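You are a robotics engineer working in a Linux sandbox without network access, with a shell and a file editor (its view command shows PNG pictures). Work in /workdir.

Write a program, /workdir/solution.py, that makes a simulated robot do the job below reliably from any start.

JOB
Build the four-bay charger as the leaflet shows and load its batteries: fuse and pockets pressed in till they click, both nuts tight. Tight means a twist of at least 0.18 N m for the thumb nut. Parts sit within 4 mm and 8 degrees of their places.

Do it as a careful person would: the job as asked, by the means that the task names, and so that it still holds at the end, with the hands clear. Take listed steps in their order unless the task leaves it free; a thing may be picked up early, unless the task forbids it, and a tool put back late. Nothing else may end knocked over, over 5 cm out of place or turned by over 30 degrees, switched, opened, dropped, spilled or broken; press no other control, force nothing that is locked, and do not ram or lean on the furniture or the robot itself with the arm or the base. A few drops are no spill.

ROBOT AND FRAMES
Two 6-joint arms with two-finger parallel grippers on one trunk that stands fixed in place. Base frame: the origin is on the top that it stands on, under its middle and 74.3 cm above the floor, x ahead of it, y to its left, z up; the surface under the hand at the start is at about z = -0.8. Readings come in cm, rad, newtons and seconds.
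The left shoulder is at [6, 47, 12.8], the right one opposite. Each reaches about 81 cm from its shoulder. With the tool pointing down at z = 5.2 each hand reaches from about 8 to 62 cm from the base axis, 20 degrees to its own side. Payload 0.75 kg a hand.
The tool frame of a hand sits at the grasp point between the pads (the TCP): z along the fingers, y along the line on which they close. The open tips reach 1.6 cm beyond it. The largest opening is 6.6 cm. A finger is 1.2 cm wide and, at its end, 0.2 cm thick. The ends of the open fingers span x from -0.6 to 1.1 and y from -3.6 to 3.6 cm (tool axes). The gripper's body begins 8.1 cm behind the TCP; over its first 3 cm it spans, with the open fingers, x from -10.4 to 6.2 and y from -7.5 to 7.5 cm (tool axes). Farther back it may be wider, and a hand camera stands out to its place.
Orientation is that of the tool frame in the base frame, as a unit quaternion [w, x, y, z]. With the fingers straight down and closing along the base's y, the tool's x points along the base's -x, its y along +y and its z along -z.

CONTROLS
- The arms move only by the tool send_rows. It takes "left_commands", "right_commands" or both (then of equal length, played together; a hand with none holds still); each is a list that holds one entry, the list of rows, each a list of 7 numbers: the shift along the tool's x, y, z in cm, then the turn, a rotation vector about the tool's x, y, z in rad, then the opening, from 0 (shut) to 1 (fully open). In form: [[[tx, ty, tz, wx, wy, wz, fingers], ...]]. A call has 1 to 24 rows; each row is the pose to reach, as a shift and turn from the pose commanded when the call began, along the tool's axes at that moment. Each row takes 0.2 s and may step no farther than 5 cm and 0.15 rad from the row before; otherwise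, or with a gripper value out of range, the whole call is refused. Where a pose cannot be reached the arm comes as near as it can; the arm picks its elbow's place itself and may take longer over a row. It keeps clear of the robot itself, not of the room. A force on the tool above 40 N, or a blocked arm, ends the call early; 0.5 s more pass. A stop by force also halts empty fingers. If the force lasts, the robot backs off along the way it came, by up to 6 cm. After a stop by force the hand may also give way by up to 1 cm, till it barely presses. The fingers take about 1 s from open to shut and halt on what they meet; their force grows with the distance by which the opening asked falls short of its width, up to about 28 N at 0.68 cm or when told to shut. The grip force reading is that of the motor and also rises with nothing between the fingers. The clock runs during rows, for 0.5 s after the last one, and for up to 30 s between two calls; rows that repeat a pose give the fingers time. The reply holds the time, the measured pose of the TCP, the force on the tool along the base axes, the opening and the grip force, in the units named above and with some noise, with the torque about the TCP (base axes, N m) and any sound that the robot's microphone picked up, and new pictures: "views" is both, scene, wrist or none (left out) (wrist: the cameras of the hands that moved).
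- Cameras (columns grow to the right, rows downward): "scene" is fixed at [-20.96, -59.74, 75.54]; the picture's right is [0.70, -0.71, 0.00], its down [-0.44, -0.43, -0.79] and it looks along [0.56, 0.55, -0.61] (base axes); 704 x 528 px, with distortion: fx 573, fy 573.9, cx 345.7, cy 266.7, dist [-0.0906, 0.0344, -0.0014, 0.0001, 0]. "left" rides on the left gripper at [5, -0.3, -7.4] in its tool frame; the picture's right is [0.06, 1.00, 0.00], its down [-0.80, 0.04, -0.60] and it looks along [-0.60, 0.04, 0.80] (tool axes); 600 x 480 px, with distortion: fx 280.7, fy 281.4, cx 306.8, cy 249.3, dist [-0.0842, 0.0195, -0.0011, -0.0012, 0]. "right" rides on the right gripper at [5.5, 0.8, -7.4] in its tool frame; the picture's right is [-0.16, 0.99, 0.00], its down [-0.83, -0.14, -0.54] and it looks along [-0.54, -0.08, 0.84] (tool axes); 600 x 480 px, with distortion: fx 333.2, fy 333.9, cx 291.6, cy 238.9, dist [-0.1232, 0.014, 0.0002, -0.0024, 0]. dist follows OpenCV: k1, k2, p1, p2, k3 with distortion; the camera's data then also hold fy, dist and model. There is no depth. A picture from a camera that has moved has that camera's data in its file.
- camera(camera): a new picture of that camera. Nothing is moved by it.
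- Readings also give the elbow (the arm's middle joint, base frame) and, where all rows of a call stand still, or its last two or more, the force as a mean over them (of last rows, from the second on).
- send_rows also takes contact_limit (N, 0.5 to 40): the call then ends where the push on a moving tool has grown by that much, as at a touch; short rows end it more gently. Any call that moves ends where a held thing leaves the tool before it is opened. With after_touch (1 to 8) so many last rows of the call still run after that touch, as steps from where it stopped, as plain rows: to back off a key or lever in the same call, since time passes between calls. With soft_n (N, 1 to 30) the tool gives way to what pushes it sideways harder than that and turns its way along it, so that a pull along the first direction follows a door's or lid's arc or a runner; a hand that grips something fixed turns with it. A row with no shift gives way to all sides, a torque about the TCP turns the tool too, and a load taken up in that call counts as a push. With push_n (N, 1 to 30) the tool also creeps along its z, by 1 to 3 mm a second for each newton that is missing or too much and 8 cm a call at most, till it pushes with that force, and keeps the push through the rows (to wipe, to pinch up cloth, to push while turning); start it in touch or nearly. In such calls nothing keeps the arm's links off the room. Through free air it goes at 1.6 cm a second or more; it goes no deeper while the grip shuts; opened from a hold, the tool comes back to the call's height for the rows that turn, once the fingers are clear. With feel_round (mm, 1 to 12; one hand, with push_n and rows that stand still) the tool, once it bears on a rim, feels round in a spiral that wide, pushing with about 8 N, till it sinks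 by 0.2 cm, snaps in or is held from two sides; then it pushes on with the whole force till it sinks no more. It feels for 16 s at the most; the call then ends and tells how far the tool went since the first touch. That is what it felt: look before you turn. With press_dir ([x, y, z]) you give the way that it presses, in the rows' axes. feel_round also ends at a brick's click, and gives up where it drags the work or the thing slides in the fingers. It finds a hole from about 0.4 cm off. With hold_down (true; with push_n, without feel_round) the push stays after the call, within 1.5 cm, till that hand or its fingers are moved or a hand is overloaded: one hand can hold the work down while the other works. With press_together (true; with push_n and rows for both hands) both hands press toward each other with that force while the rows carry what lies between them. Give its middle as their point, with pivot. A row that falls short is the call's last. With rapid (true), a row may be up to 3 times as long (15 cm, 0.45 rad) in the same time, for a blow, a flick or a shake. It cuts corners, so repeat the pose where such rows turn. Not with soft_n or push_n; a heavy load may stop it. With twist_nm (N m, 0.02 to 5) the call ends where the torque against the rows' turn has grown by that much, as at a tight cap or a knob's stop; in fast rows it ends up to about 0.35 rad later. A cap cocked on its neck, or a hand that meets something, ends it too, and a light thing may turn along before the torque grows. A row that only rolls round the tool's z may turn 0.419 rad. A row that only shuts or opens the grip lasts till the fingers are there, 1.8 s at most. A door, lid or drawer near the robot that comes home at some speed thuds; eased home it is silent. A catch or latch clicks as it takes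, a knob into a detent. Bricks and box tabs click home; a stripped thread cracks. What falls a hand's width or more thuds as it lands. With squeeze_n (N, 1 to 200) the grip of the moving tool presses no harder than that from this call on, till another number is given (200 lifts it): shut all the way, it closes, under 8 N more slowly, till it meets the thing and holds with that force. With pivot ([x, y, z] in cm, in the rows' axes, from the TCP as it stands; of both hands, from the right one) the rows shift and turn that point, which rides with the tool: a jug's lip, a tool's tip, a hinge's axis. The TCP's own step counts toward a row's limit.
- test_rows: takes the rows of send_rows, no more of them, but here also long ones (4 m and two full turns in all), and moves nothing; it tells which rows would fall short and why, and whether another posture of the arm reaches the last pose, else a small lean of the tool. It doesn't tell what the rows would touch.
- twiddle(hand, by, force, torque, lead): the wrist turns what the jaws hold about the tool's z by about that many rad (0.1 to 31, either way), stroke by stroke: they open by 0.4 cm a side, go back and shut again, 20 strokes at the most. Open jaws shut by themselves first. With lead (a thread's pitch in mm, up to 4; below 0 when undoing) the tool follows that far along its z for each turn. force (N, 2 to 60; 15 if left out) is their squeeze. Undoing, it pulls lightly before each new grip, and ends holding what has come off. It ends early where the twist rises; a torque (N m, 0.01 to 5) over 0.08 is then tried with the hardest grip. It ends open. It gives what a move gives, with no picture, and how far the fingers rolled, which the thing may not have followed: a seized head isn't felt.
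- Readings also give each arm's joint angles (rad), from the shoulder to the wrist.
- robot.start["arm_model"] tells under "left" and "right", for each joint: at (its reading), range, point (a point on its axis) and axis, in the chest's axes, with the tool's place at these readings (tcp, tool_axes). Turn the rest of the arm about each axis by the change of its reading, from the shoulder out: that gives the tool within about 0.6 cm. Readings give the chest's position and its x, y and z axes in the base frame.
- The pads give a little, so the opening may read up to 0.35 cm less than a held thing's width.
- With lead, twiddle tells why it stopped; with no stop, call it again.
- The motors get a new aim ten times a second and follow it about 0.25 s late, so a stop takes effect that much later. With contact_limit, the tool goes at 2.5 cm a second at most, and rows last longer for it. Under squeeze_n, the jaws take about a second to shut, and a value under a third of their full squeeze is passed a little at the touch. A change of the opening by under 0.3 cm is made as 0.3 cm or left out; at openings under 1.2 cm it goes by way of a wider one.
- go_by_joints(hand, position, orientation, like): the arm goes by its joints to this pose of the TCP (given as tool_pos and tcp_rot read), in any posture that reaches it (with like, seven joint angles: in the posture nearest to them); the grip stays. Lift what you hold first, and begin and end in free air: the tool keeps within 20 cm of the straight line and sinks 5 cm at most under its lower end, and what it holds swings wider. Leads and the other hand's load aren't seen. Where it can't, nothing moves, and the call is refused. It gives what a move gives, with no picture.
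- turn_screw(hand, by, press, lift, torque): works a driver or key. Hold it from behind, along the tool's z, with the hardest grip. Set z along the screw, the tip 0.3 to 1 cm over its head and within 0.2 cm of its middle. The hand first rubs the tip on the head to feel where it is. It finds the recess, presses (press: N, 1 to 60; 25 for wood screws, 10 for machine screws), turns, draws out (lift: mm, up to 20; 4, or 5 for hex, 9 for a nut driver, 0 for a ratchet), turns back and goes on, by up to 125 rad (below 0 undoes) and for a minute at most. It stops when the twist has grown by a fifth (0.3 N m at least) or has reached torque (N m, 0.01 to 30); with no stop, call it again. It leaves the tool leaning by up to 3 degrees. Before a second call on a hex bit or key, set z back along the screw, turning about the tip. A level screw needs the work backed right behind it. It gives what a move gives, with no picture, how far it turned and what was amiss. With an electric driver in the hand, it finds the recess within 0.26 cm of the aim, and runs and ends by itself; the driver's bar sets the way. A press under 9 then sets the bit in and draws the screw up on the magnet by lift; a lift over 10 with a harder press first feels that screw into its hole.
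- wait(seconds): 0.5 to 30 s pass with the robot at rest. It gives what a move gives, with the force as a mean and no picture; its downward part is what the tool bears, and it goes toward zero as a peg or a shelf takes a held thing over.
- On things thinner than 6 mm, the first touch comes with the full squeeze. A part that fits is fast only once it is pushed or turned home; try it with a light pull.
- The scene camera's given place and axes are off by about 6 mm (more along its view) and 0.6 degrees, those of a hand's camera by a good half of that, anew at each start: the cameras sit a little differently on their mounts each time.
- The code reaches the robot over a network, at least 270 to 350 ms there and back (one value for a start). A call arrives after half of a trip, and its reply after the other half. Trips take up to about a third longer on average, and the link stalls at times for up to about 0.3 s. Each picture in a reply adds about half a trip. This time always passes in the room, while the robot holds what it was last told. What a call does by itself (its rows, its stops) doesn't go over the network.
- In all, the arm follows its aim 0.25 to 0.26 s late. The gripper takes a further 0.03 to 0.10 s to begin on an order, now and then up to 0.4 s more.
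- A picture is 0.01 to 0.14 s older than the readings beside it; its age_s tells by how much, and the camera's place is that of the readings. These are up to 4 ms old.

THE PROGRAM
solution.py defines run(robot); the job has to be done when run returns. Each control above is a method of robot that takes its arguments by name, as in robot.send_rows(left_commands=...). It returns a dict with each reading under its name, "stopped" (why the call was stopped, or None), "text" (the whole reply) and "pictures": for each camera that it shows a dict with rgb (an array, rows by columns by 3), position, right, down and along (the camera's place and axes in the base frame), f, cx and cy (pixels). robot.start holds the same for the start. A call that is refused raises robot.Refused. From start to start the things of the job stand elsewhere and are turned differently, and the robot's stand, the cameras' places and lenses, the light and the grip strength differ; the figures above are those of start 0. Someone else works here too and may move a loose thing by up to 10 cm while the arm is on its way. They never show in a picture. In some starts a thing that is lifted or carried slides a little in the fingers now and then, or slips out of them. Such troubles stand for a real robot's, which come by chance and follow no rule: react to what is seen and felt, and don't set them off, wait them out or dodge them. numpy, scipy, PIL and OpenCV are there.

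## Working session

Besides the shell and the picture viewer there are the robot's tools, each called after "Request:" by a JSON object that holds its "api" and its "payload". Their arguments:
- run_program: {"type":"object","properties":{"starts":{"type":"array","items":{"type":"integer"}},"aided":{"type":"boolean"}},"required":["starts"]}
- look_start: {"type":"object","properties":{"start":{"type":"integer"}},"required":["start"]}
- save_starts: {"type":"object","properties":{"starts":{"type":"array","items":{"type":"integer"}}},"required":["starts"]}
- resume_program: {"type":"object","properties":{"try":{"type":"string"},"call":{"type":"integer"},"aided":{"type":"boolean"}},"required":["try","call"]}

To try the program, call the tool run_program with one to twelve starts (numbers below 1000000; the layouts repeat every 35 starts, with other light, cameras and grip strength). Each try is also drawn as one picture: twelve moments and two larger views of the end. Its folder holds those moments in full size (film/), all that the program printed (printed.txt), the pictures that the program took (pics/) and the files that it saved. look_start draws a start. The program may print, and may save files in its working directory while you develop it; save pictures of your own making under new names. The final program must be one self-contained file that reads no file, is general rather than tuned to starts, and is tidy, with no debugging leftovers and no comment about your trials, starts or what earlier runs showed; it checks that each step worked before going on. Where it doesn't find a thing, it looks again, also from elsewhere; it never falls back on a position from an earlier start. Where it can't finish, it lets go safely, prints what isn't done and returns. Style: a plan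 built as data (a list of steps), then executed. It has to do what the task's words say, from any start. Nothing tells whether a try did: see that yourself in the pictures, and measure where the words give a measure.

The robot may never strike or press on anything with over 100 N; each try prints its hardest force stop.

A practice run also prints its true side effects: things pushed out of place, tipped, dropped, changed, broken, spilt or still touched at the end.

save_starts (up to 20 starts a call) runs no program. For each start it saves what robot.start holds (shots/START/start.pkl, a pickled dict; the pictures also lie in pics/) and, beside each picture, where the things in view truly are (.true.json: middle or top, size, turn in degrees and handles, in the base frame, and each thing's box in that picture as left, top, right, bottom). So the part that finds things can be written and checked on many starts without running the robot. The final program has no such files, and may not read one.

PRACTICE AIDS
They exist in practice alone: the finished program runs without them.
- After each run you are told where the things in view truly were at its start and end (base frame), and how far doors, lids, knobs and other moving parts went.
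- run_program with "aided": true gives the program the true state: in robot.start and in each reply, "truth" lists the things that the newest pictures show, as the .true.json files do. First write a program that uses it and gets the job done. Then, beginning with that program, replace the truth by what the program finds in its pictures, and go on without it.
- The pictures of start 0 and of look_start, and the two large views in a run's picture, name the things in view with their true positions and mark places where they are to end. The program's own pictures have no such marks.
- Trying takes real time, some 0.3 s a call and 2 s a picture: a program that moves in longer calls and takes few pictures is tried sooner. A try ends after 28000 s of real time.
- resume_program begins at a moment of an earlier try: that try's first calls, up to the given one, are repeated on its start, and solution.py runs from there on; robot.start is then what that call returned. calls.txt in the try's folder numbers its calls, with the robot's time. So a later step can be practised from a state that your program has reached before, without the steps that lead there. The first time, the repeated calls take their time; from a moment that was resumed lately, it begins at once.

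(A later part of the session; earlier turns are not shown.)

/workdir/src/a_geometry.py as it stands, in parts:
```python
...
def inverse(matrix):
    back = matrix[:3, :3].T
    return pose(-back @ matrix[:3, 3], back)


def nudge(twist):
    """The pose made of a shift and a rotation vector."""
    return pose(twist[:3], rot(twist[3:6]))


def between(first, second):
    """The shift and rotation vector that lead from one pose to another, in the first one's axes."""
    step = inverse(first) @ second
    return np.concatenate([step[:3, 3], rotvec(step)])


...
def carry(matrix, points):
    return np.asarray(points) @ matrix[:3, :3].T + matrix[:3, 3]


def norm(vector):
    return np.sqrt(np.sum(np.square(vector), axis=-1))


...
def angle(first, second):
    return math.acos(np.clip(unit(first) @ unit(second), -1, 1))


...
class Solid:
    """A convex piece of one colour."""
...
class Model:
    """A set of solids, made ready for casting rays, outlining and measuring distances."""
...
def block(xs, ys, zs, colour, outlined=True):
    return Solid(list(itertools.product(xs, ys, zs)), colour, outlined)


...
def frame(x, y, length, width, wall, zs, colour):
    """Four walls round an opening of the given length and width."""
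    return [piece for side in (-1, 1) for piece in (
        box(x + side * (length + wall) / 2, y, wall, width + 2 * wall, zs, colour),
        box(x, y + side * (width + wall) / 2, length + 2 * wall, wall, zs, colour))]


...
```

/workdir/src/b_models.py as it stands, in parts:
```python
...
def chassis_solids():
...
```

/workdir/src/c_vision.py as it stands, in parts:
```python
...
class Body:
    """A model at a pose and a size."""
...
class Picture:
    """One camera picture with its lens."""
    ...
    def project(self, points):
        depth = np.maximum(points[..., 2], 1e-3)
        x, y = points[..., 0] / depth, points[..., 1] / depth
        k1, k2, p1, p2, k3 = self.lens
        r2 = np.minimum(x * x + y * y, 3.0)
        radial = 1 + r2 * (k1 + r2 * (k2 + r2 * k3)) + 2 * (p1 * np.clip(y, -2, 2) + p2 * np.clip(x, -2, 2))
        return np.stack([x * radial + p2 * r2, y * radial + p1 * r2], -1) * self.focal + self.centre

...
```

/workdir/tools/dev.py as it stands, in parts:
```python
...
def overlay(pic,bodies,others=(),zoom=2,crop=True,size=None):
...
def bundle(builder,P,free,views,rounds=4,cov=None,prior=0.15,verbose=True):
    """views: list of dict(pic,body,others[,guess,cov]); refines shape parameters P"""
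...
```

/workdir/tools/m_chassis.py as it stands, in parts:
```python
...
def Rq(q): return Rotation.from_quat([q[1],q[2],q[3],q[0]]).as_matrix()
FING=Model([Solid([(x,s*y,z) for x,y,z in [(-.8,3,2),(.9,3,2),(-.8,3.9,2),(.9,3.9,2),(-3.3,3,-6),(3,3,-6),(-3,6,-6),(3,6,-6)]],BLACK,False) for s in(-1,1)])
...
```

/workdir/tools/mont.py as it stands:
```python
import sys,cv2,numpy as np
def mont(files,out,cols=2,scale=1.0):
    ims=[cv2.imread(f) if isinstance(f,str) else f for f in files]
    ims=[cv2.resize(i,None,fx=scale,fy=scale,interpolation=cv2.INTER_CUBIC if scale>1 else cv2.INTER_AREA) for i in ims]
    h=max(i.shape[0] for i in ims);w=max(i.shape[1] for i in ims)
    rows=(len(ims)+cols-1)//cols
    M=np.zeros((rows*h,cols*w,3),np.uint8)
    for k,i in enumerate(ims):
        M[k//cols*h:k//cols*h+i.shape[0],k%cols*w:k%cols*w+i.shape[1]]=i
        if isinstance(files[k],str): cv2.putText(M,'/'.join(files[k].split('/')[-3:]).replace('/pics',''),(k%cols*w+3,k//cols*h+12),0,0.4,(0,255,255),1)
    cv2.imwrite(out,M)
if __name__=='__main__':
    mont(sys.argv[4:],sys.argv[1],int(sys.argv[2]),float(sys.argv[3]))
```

```bash
cd /workdir; python3 - <<'E'
import sys;sys.path.insert(0,'tools')
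from dev import *
L=pickle.load(open('runs/006_start3/log.pkl','rb'))
g=lambda o:(255*(o['pictures'][o['cmd'][0]]['rgb'][:,:,::-1]/255.)**.55).astype(np.uint8)
mont([cv2.rotate(g(o),cv2.ROTATE_180) for o in L[1:] if o['tag']=='other']+[g(o) for o in L[1:] if o['tag']=='finger'][1:4],'tmp/a.png',3,1.1)
E
```

```text
(no output)
```

View /workdir/tmp/a.png

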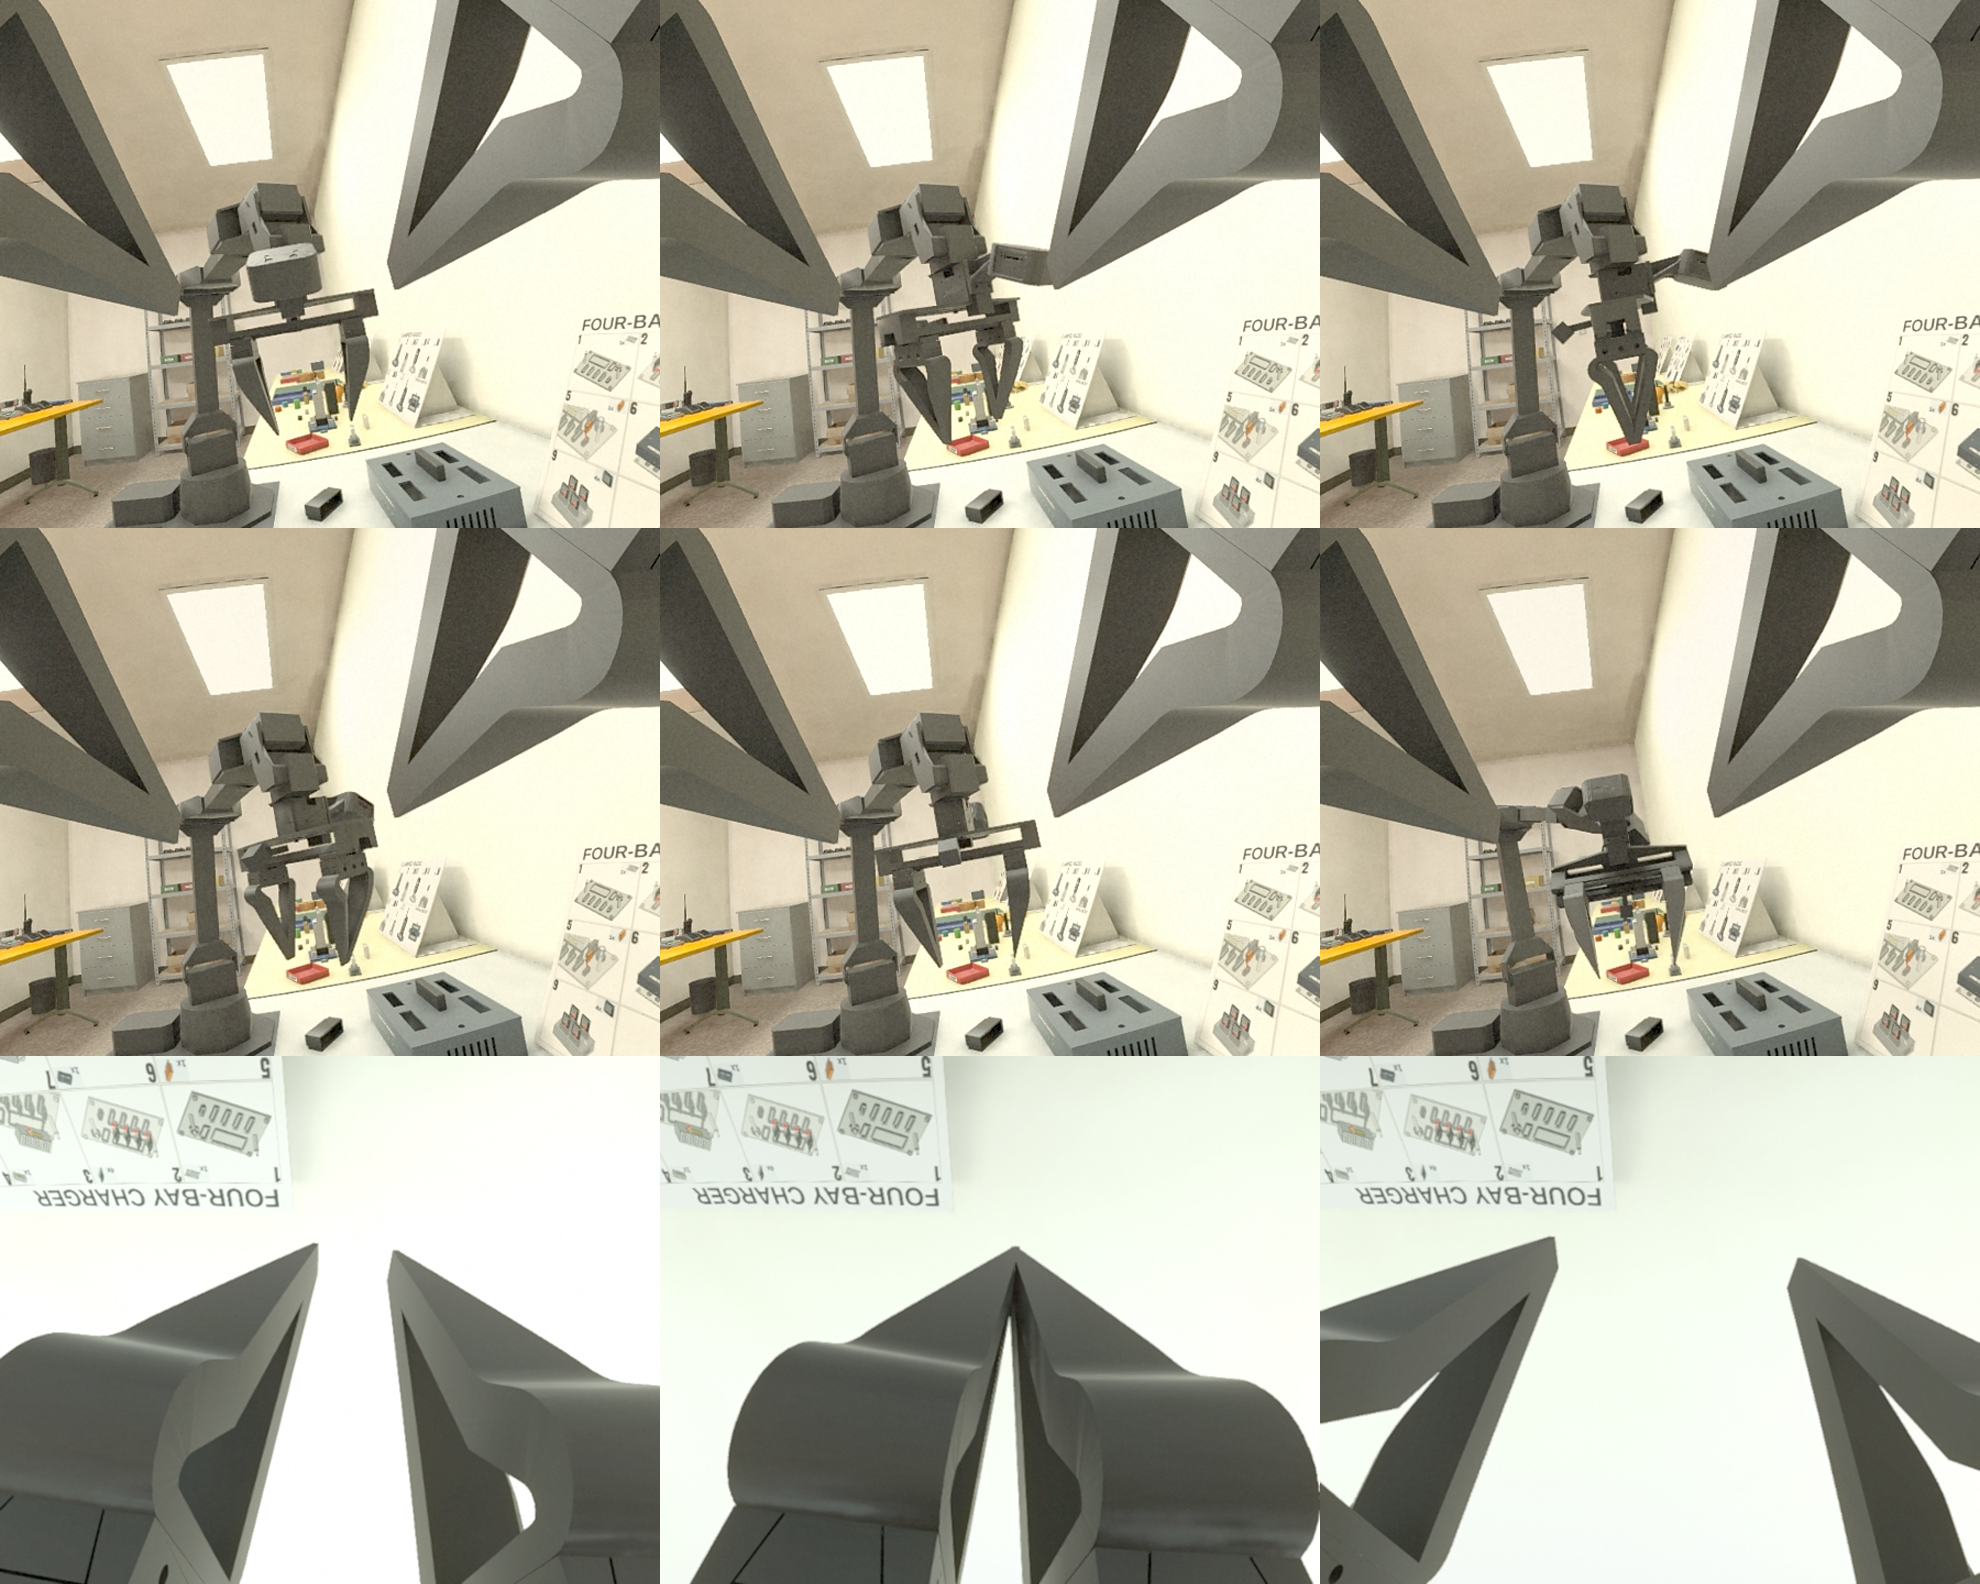

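```bash
cd /workdir; cat > src/d_chain.py <<'E'
# --------------------------------------------------------------------------
# Arm kinematics
# --------------------------------------------------------------------------

def spins(axis, angles):
    """Rotation matrices about a coordinate axis, one for each angle."""
    first, second = (axis + 1) % 3, (axis + 2) % 3
    matrices = np.zeros((*np.shape(angles), 3, 3))
    matrices[..., axis, axis] = 1
    matrices[..., first, first] = matrices[..., second, second] = np.cos(angles)
    matrices[..., second, first] = np.sin(angles)
    matrices[..., first, second] = -np.sin(angles)
    return matrices


class Chain:
    """One arm: waist, shoulder, elbow, forearm roll, wrist bend and wrist roll.  Works on batches."""

    MOVING = [0, 1, 3, 4, 5, 6]

    def __init__(self, description, chest):
        points, axes, at, limits = (np.array(description[key])[self.MOVING]
                                    for key in ("point", "axis", "at", "range"))
        upper, fore, hand = points[2] - points[1], points[4] - points[2], description["tcp"] - points[4]
        self.shoulder = points[1] + chest
        self.upper, self.fore, self.hand = norm(upper), norm(fore), norm(hand)
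        self.signs = np.sign([axes[0] @ Z, 1, 1, axes[3] @ fore, 1, axes[5] @ hand])
        self.crook = math.atan2(np.cross(Z, upper) @ axes[1], upper[2]) - at[1]
        self.low, self.high = limits[:, 0] + 0.03, limits[:, 1] - 0.03
        self.low[2], self.low[4] = self.crook + 0.2, 0.25

    def links(self, q):
        """Elbow, wrist, axes of the forearm, axes after its roll, and the tool's pose."""
        waist = spins(2, q[..., 0])
        elbow = self.shoulder + self.upper * (waist @ spins(1, q[..., 1] + self.crook))[..., 2]
        fore = waist @ spins(1, q[..., 1] + q[..., 2])
        wrist = elbow + self.fore * fore[..., 2]
        rolled = fore @ spins(2, q[..., 3])
        tool = np.zeros((*q.shape[:-1], 4, 4))
        tool[..., :3, :3] = rolled @ spins(1, q[..., 4]) @ spins(2, q[..., 5])
        tool[..., :3, 3], tool[..., 3, 3] = wrist + self.hand * tool[..., :3, 2], 1
        return elbow, wrist, fore, rolled, tool

    def tool(self, q):
        return self.links(q)[-1]

    def solve(self, tool):
        """Joint angles for tool poses; out of reach, the arm is stretched."""
        wrist = tool[..., :3, 3] - self.hand * tool[..., :3, 2] - self.shoulder
        bend = np.arccos(np.clip((norm(wrist) ** 2 - self.upper ** 2 - self.fore ** 2)
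                                 / (2 * self.upper * self.fore), -1, 1))
        waist = np.arctan2(wrist[..., 1], wrist[..., 0])
        lean = (np.arctan2(norm(wrist[..., :2]), wrist[..., 2])
                - np.arctan2(self.fore * np.sin(bend), self.upper + self.fore * np.cos(bend)))
        rest = np.swapaxes(spins(2, waist) @ spins(1, lean + bend), -1, -2) @ tool[..., :3, :3]
        return np.stack([waist, lean - self.crook, bend + self.crook,
                         np.arctan2(rest[..., 1, 2], rest[..., 0, 2]), np.arccos(np.clip(rest[..., 2, 2], -1, 1)),
                         np.arctan2(rest[..., 2, 1], -rest[..., 2, 0])], -1)

    def room(self, q):
        """How far the joints are from their limits."""
        return np.minimum(q - self.low, self.high - q).min(-1)

    def axes(self, q):
        """A point on each joint's axis, the axes, and the tool's pose."""
        elbow, wrist, fore, rolled, tool = self.links(q)
        return (np.array([self.shoulder, self.shoulder, elbow, wrist, wrist, wrist]),
                np.array([Z, fore[:, 1], fore[:, 1], fore[:, 2], rolled[:, 1], tool[:3, 2]]), tool)

    def jacobian(self, q):
        """The tool's shift and turn, in its own axes, for a turn of each joint."""
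        points, axes, tool = self.axes(q)
        return np.hstack([np.cross(axes, tool[:3, 3] - points) @ tool[:3, :3], axes @ tool[:3, :3]]).T

    def torques(self, q, load):
        """Rough torques (N m) of the arm's weight and a load (kg) about the joints."""
        points, axes, tool = self.axes(q)
        masses = np.array([0.0, 0.8, 0.3, 0.4, 0.7, load])
        middles = np.array([points[0], 0.3 * points[1] + 0.7 * points[2], 0.65 * points[2] + 0.35 * points[3],
                            0.15 * points[2] + 0.85 * points[3], carry(tool, -9.5 * Z), tool[:3, 3]])
        levers = (np.cross(Z, middles[None] - points[:, None]) * axes[:, None]).sum(2)
        return np.triu(levers) @ masses * 0.0981


E
cat > src/e_belief.py <<'E'
# --------------------------------------------------------------------------
# What is known of the arms and the parts: one Kalman filter over a tree of frames
# --------------------------------------------------------------------------

def adjoint(matrix):
    """Takes a small shift and turn from a frame's own axes to those of its parent."""
    out = np.zeros((6, 6))
    out[:3, :3] = out[3:, 3:] = matrix[:3, :3]
    out[:3, 3:] = np.cross(matrix[:3, 3], matrix[:3, :3].T).T
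    return out


def spread(shift, turn):
    """A covariance from the deviations of a shift (cm) and a turn (degrees)."""
    return np.diag(np.concatenate([np.ones(3) * shift, np.ones(3) * turn * DEG]) ** 2)


class Unknown:
    """A few numbers or a pose that the filter estimates."""

    def __init__(self, value, index):
        self.value, self.index = np.array(value, float), index

    def correct(self, step):
        self.value = self.value @ nudge(step) if self.value.ndim == 2 else self.value + step


class Belief:
    ROOM = 260

    def __init__(self):
        self.covariance = np.zeros((self.ROOM, self.ROOM))
        self.unknowns = []
        self.sizing = self.add([1.0], [[0.05 ** 2]])
        self.table = Frame(self, None, pose((0, 0, -0.6)), spread((0, 0, 0.7), (0.05, 0.05, 0)))

    @property
    def size(self):
        return float(self.sizing.value[0])

    def add(self, value, covariance):
        start = self.unknowns[-1].index.stop if self.unknowns else 0
        self.unknowns.append(Unknown(value, slice(start, start + len(covariance))))
        self.forget(self.unknowns[-1], covariance)
        return self.unknowns[-1]

    def forget(self, unknown, covariance, kept=0.0):
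        """Scales what is known of an unknown by `kept`, and adds fresh uncertainty."""
        self.covariance[unknown.index] *= kept
        self.covariance[:, unknown.index] *= kept
        self.covariance[unknown.index, unknown.index] += covariance

    def learn(self, jacobian, information, gradient):
        """Takes in a measurement given in information form."""
        cross = self.covariance @ jacobian.T
        gain = cross @ np.linalg.inv(np.eye(len(gradient)) + information @ jacobian @ cross)
        self.covariance -= gain @ information @ cross.T
        self.covariance = (self.covariance + self.covariance.T) / 2
        step = gain @ gradient
        for unknown in self.unknowns:
            unknown.correct(step[unknown.index])

    def relation(self, viewpoint, frame):
        """A frame's pose in another, and how it depends on the unknowns."""
        (first, first_jacobian), (second, second_jacobian) = viewpoint.locate(), frame.locate()
        relative = inverse(first) @ second
        return relative, second_jacobian - adjoint(inverse(relative)) @ first_jacobian


class Frame:
    """A frame at an uncertain pose in its parent."""

    def __init__(self, belief, parent, local, covariance):
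        self.belief, self.parent = belief, parent
        self.local = belief.add(local, covariance)

    @property
    def pose(self):
        return self.local.value if self.parent is None else self.parent.pose @ self.local.value

    def locate(self):
        above, jacobian = self.parent.locate() if self.parent else (np.eye(4), np.zeros((6, Belief.ROOM)))
        jacobian = adjoint(inverse(self.local.value)) @ jacobian
        jacobian[:, self.local.index] += np.eye(6)
        return above @ self.local.value, jacobian

    def attach(self, parent):
        """From now on the frame moves with another parent."""
        relative, jacobian = self.belief.relation(parent, self)
        covariance, index = self.belief.covariance, self.local.index
        rows = jacobian @ covariance
        covariance[index], covariance[:, index] = rows, rows.T
        covariance[index, index] = rows @ jacobian.T
        self.parent, self.local.value = parent, relative

    def loosen(self, covariance, about=None, kept=1.0):
        """Adds uncertainty, given in the frame `about` (by default level axes at the frame's place)."""
        about = pose(self.pose[:3, 3]) if about is None else about
        mapping = adjoint(inverse(self.pose) @ about)
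        self.belief.forget(self.local, mapping @ covariance @ mapping.T, kept)

    def put(self, parent, where, covariance):
        """Starts afresh from a pose in the base frame."""
        self.parent, self.local.value = parent, inverse(parent.pose) @ where
        self.loosen(covariance, kept=0.0)


class Joints:
    """The frame at the end of an arm's joints, whose readings are off and whose links sag."""

    OFFSETS = np.diag((np.array([1.5, 1.0, 1.5, 3.5, 1.5, 3.0]) * DEG) ** 2)
    SAGS = np.diag((np.array([0.0, 0.04, 0.3, 0.5, 0.7, 0.0]) * DEG) ** 2)

    def __init__(self, belief, chain):
        self.chain, self.read, self.load = chain, np.zeros(6), 0.0
        self.offset = belief.add(np.zeros(6), self.OFFSETS)
        self.sag = belief.add(np.array([0.0, 0.01, 0.2, 0.3, 0.2, 0.0]) * DEG, self.SAGS)
        self.torques = np.zeros(6)

    def set(self, read):
        self.read, self.torques = read, self.chain.torques(read, self.load)

    @property
    def true(self):
        return self.read + self.offset.value + self.sag.value * self.torques

    def reading_for(self, true):
        return true - self.offset.value - self.sag.value * self.chain.torques(true - self.offset.value, self.load)

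    @property
    def pose(self):
        return self.chain.tool(self.true)

    def locate(self):
        jacobian, columns = np.zeros((6, Belief.ROOM)), self.chain.jacobian(self.true)
        jacobian[:, self.offset.index], jacobian[:, self.sag.index] = columns, columns * self.torques
        return self.pose, jacobian


E
cat > tools/calib.py <<'E'
from dev import *
from m_chassis import FING,Rq
CH=Model(chassis_solids())
class A:
    def __init__(s,B,st,side):
        s.side=side;s.chain=Chain(st['arm_model'][side],np.array([0,0,12.8]));s.j=Joints(B,s.chain)
        s.tool=Frame(B,s.j,np.eye(4),spread(.03,.07))
        tool=pose(st[side+'_tool_pos'],Rq(st[side+'_tcp_rot']))
        s.nom=inverse(tool)@Picture(st['pictures'][side]).read_pose
        s.cam=Frame(B,s.tool,s.nom,spread((.35,.35,.7),.4))
def calibrate(path):
    L=pickle.load(open(path,'rb'));B=Belief();arms={s:A(B,L[0],s) for s in('left','right')}
    things={}
    for o in L:
        for t in o.get('truth',[]): things[tuple(t['centre'])]=t
    T=[t for t in things.values() if t['name']=='charger chassis'][0]
    ch=Frame(B,B.table,pose([*T['centre'][:2],0],rot(Z*T['yaw']*DEG)),spread((1,1,0),(0,0,3)))
    C0=B.covariance.copy();V=[]
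    for o in L[1:]:
        s=o['cmd'][0]
        if s in o.get('pictures',{}):
            pic=Picture(o['pictures'][s]);a=arms[s]
            V.append(dict(pic=pic,side=s,tag=o['tag'],q=a.chain.solve(pic.read_pose@inverse(a.nom)),w=o[s+'_grip_width'],o={k:v for k,v in o.items() if k!='pictures'}))
    for rnd in range(2):
        B.covariance=C0.copy()*(1 if rnd==0 else .3)
        for v in V:
            a=arms[v['side']];a.j.set(v['q']);a.tool.local.value=np.eye(4);B.forget(a.tool.local,spread(.03,.07))
            if v['tag'] not in('finger','other') and (rnd or v['tag']=='cal'):
                R,J=B.relation(a.cam,ch);J=np.r_[J,np.eye(1,B.ROOM,0)]
                f=fit(v['pic'],Body(CH,R,B.size),J@B.covariance@J.T*2,[Body(FING,inverse(a.cam.local.value))],800)
                if f.match>.55 and f.points>150:
                    d=np.r_[between(R,f.body.pose),f.body.size-B.size];B.learn(J,f.information,f.gradient+f.information@d)
                elif v['tag']=='cal':print('bad',f.match)
            v['cam']=a.cam.pose;v['jit']=between(np.eye(4),a.tool.local.value);v['pic'].layers={}
    for v in V:
        a=arms[v['side']];a.j.set(v['q']);a.tool.local.value=nudge(v['jit']);v['cam']=a.cam.pose;v['mount']=a.cam.local.value
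        b=arms['left'];b.j.set(np.array(v['o']['left_joint angles'])[Chain.MOVING]*b.chain.signs);v['lefttool']=b.j.pose;v['leftq']=b.j.true
    print(path,'size %.4f %.4f'%(B.size,(T['size'][0]+T['size'][1])/36),ch.pose[:3,3],T['centre'],T['foot_top_z'][0],np.std([v['jit'] for v in V if v['tag']=='cal'],0)*[10,10,10,57,57,57])
    for a in arms.values(): print('  ',a.j.offset.value/DEG,a.j.sag.value/DEG,between(a.nom,a.cam.local.value)*[1,1,1,57,57,57],np.sqrt(np.diag(B.covariance)[a.cam.local.index])[:3])
    e=np.array([between(arms[v['side']].chain.tool(np.array(v['o'][v['side']+'_joint angles'])[Chain.MOVING]*arms[v['side']].chain.signs),pose(v['o'][v['side']+'_tool_pos'],Rq(v['o'][v['side']+'_tcp_rot']))) for v in V if v['side']=='left']);print('   fk',e.mean(0)*[10,10,10,57,57,57],e.std(0)*[10,10,10,57,57,57])
    return dict(V=V,things=list(things.values()),size=B.size,table=B.table.pose[2,3],shift=ch.pose[:2,3]-T['centre'][:2],ch=ch.pose)
if __name__=='__main__':
    pickle.dump([calibrate(f'runs/006_start{s}/log.pkl') for s in(3,5,9,11)],open('tmp/cal.pkl','wb'))
E
time python3 tools/calib.py
```

```text
runs/006_start3/log.pkl size 1.0771 1.0778 [32.83  6.11  0.03] [32.5, 6.0, 3.6] -0.3 [0.11 0.08 0.13 0.03 0.01 0.04]
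   [-1.22  0.04 -0.2   3.1  -0.78 -0.1 ] [ 0.   -0.01 -0.01  0.61  0.3   0.  ] [-0.37  0.03  0.31  0.12  0.06  0.09] [0.02 0.02 0.03]
   [-0.35 -0.02 -0.36  0.83  0.22  0.62] [ 0.    0.   -0.04  0.34  0.1   0.  ] [-0.15 -0.24 -0.07 -0.11 -0.03 -0.02] [0.03 0.02 0.03]
   fk [-0.03  0.03 -0.01  0.01 -0.04 -0.06] [0.23 0.24 0.27 0.06 0.05 0.06]
runs/006_start5/log.pkl size 0.9703 0.9722 [29.05 -0.49 -0.16] [29.7, -0.2, 3.1] -0.5 [0.09 0.11 0.15 0.02 0.02 0.02]
   [ 1.29 -0.4   0.1  -4.66  1.06  3.92] [ 0.    0.03  0.04 -0.17 -0.16  0.  ] [ 0.31  0.03  1.01  0.13 -0.06 -0.03] [0.02 0.02 0.03]
   [ 0.12 -0.04  0.05 -1.49  1.75  1.12] [ 0.    0.01  0.17  0.19 -0.21  0.  ] [ 0.35 -0.08 -0.43 -0.17  0.08  0.02] [0.03 0.03 0.04]
   fk [ 0.    0.    0.05 -0.01 -0.01 -0.04] [0.32 0.26 0.26 0.05 0.08 0.08]
runs/006_start9/log.pkl size 0.9461 0.9528 [20.37 -3.93  0.05] [20.4, -3.9, 3.0] -0.6 [0.08 0.06 0.08 0.02 0.02 0.03]
   [ 0.59 -0.97  1.25 -2.45 -0.2   0.28] [ 0.    0.04 -0.26 -0.06 -0.21  0.  ] [-0.12  0.35 -0.78 -0.08  0.19  0.12] [0.03 0.04 0.05]
   [-0.75 -0.57 -0.23  2.05  0.47  1.33] [ 0.    0.03  0.11 -0.12 -0.27  0.  ] [-0.11 -0.1   0.2  -0.17 -0.13 -0.05] [0.02 0.03 0.03]
   fk [ 0.05 -0.07  0.11  0.01 -0.03 -0.05] [0.2  0.26 0.21 0.08 0.07 0.06]
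runs/006_start11/log.pkl size 0.9446 0.9472 [34.33  3.25  0.23] [34.4, 3.2, 3.5] 0.0 [0.04 0.1  0.1  0.02 0.01 0.03]
   [ 0.81 -0.72  0.63 -2.3  -0.41 -1.19] [ 0.    0.04  0.03  0.35 -0.03  0.  ] [ 0.13 -0.    0.07  0.41  0.43  0.26] [0.02 0.02 0.03]
   [-0.58 -0.36  0.51  1.6   0.15  0.27] [ 0.    0.02 -0.05  0.24  0.17  0.  ] [ 0.01  0.1  -0.4  -0.26  0.29  0.22] [0.02 0.03 0.03]
   fk [-0.11 -0.01 -0.09 -0.02 -0.05 -0.05] [0.28 0.28 0.29 0.06 0.05 0.06]
real	0m11.049s
user	0m20.908s
sys	0m0.607s
```

```bash
cd /workdir; cat > tools/m_finger.py <<'E'
from dev import *
C=pickle.load(open('tmp/cal.pkl','rb'))
P=dict(zt=1.6,zt2=1.6,x0=-.5,x1=.6,y0=0.,t=.2,xa=2.6,xb=-1.6,ya=.3,yb=.3,oa=1.9,ob=1.9,xao=2.6,xbo=-1.6)
def build(P):
    g=type('o',(),P);S=[]
    for s in(-1,1):
        pts=[(g.x0,g.y0,g.zt),(g.x1,g.y0,g.zt2),(g.x0,g.t,g.zt),(g.x1,g.t,g.zt2),(g.xa,g.ya,-3),(g.xb,g.yb,-3),(g.xao,g.oa,-3),(g.xbo,g.ob,-3)]
        S.append(Solid([(x,s*(y+100),z) for x,y,z in pts],BLACK))
        S.append(block((-2.2,3.5),(s*100.1,s*102.6),(-2.5,-8),BLACK,False))
    return S
M=Model(build(P));V=[]
for c in C:
    for v in c['V']:
        if v['tag']=='finger' and v['w']>1:
            for s in(-1,1):
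                b=Body(M,inverse(v['mount'])@pose([0,s*(v['w']/2-100),0]));V.append(dict(pic=v['pic'],body=b,guess=b,cov=np.diag([.03]*3+[0]*4)**2))
        if v['tag']=='other':
            bs=[Body(M,inverse(v['cam'])@v['lefttool']@pose([0,s*(3.3-100),0])) for s in(-1,1)]
            for k in(0,1): V.append(dict(pic=v['pic'],body=bs[k],guess=bs[k],others=[bs[1-k]],cov=np.diag([.3]*3+[0]*4)**2))
bundle(build,P,list(P),V,3,prior=.4,verbose=False)
bundle(build,P,list(P),V,8,prior=.4)
mont([overlay(V[k]['pic'],[V[k]['body'],V[k+1]['body']],size=640) for k in (0,2,4,12,14,16)],'tmp/a.png',3)
# orthographic cuts through the other hand, 1 cm grid
ims=[]
c=C[0]
for v,ax in zip([v for v in c['V'] if v['tag']=='other'][0:5:2],(1,0,1)):
    u,w=np.meshgrid(np.arange(-13,13,.04),np.arange(-28,4,.04));Pt=np.zeros((*u.shape,3));Pt[...,ax]=u;Pt[...,2]=w
    px=v['pic'].project(carry(inverse(v['cam'])@v['lefttool'],Pt)).astype(np.float32)
    im=(255*(cv2.remap(v['pic'].raw[...,::-1],px,None,cv2.INTER_CUBIC)/255.)**.6).astype(np.uint8)
    for k in range(-12,13,2): im[::3,(k+13)*25]=(0,0,255);cv2.putText(im,str(k),((k+13)*25,12),0,.4,(255,0,0))
    for k in range(-26,4,2): im[(k+28)*25,::3]=(0,0,255);cv2.putText(im,str(k),(0,(k+28)*25),0,.4,(255,0,0))
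    ims.append(im)
mont(ims,'tmp/b.png',3)
E
python3 tools/m_finger.py
```

```text
zt=1.652(31), zt2=1.677(31), x0=-0.218(19), x1=0.772(15), y0=0.010(8), t=0.153(13), xa=2.343(16), xb=-1.879(37), ya=0.655(35), yb=0.467(14), oa=2.210(39), ob=2.262(36), xao=1.735(28), xbo=-1.895(49)
round 0 match 0.733 step 0.242
round 1 match 0.737 step 0.170
round 2 match 0.739 step 0.052
round 3 match 0.740 step 0.050
round 4 match 0.741 step 0.052
round 5 match 0.738 step 0.036
round 6 match 0.736 step 0.021
round 7 match 0.733 step 0.026
zt=1.653(31), zt2=1.663(31), x0=-0.214(19), x1=0.779(15), y0=0.009(8), t=0.164(12), xa=2.002(29), xb=-1.892(37), ya=0.881(48), yb=0.470(15), oa=2.224(37), ob=2.250(37), xao=1.706(17), xbo=-1.868(49)
```

View /workdir/tmp/a.png

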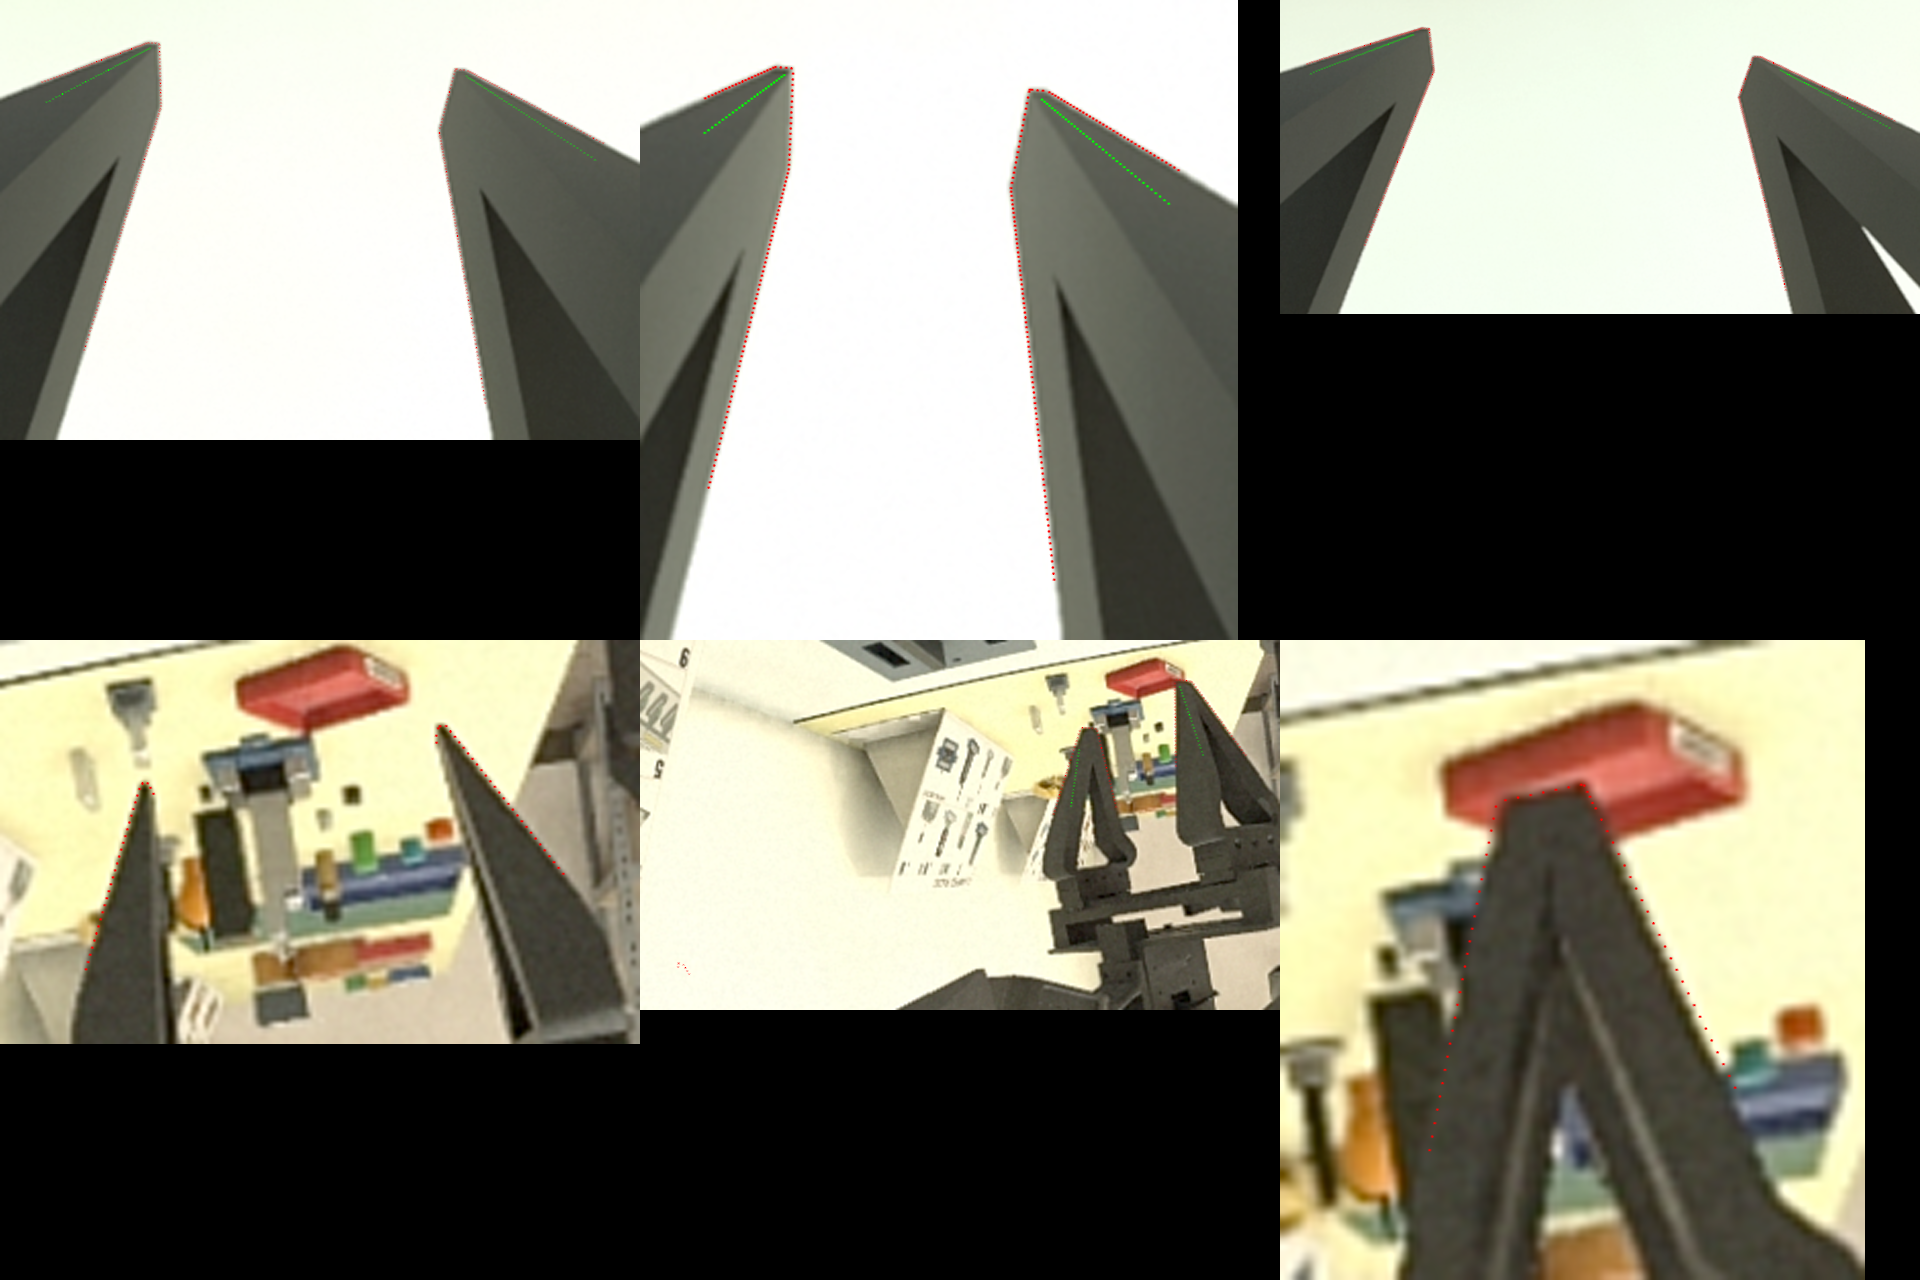

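View /workdir/tmp/b.png

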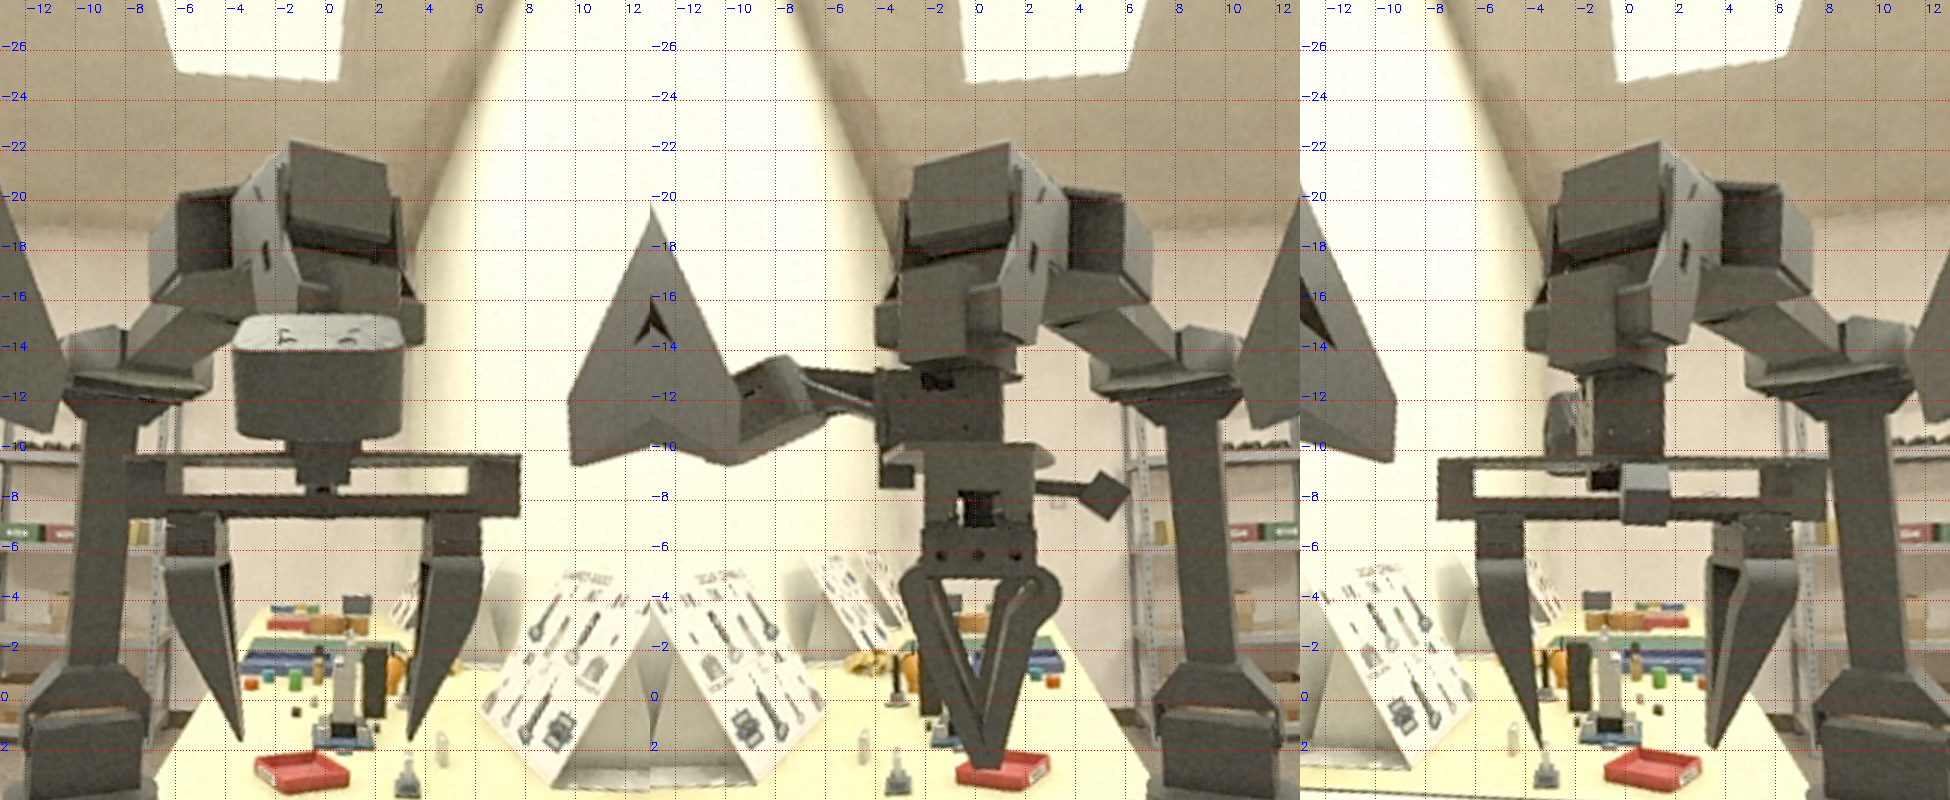

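```bash
cd /workdir; cat > tools/m_crop.py <<'E'
from dev import *
C=pickle.load(open('tmp/cal.pkl','rb'))
def crops(name,n,rad,size=330,skip=1):
    out=[]
    for c in C:
        for t in c['things']:
            if t['name']!=name: continue
            tz=[x for x in c['things'] if x['name']=='charger chassis'][0]['foot_top_z'][0]
            p=np.array(t['centre'])+[*c['shift'],c['table']-tz]
            for v in c['V']:
                q=carry(inverse(v['cam']),p)
                if q[2]<5:continue
                u=v['pic'].project(q);r=rad*v['pic'].focal[0]/q[2]
                if u[1]-r*.7<0 or u[0]-r<0 or u[0]+r>600 or (u[1]>180 and abs(u[0]-300)>50) or u[1]>400:continue
                out.append((r,u,v))
    out.sort(key=lambda x:-x[0]);R=[]
    for r,u,v in out[::skip][:n]:
        k=size/2/r
        im=cv2.warpAffine(v['pic'].raw[...,::-1],np.array([[-k,0,size/2+k*u[0]],[0,-k,size/2+k*u[1]]]),(size,size),flags=cv2.INTER_CUBIC)
        R.append((255*(im/255.)**.7).astype(np.uint8))
    return R
if __name__=='__main__':
    print({t['name']:np.round(np.array(t['size'])/c['size'],2).tolist() for c in C for t in c['things']})
    mont(crops('battery pocket',18,4.8)+crops('circuit card',6,3.6,skip=3),'tmp/a.png',6)
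    mont(crops('fuse',3,2.8)+crops('thumb nut',3,2.2)+crops('cooling fan',4,3.5)+crops('capacitor',2,2.8)+crops('training pack',3,6,skip=3)+crops('power supply',3,5.5)+crops('charger cover',6,13,skip=3),'tmp/b.png',6)
E
python3 tools/m_crop.py
```

```text
{'charger chassis': [21.07, 15.03, 7.41], 'power supply': [8.47, 4.02, 3.39], 'circuit card': [0.85, 4.66, 4.02], 'cooling fan': [1.16, 4.02, 4.02], 'capacitor': [2.01, 2.01, 3.49], 'charger cover': [21.07, 15.03, 7.73], 'training pack': [5.93, 1.48, 7.41], 'fuse': [0.95, 2.86, 3.39], 'thumb nut': [2.43, 2.43, 1.59], 'battery pocket': [6.78, 2.32, 3.44]}
```

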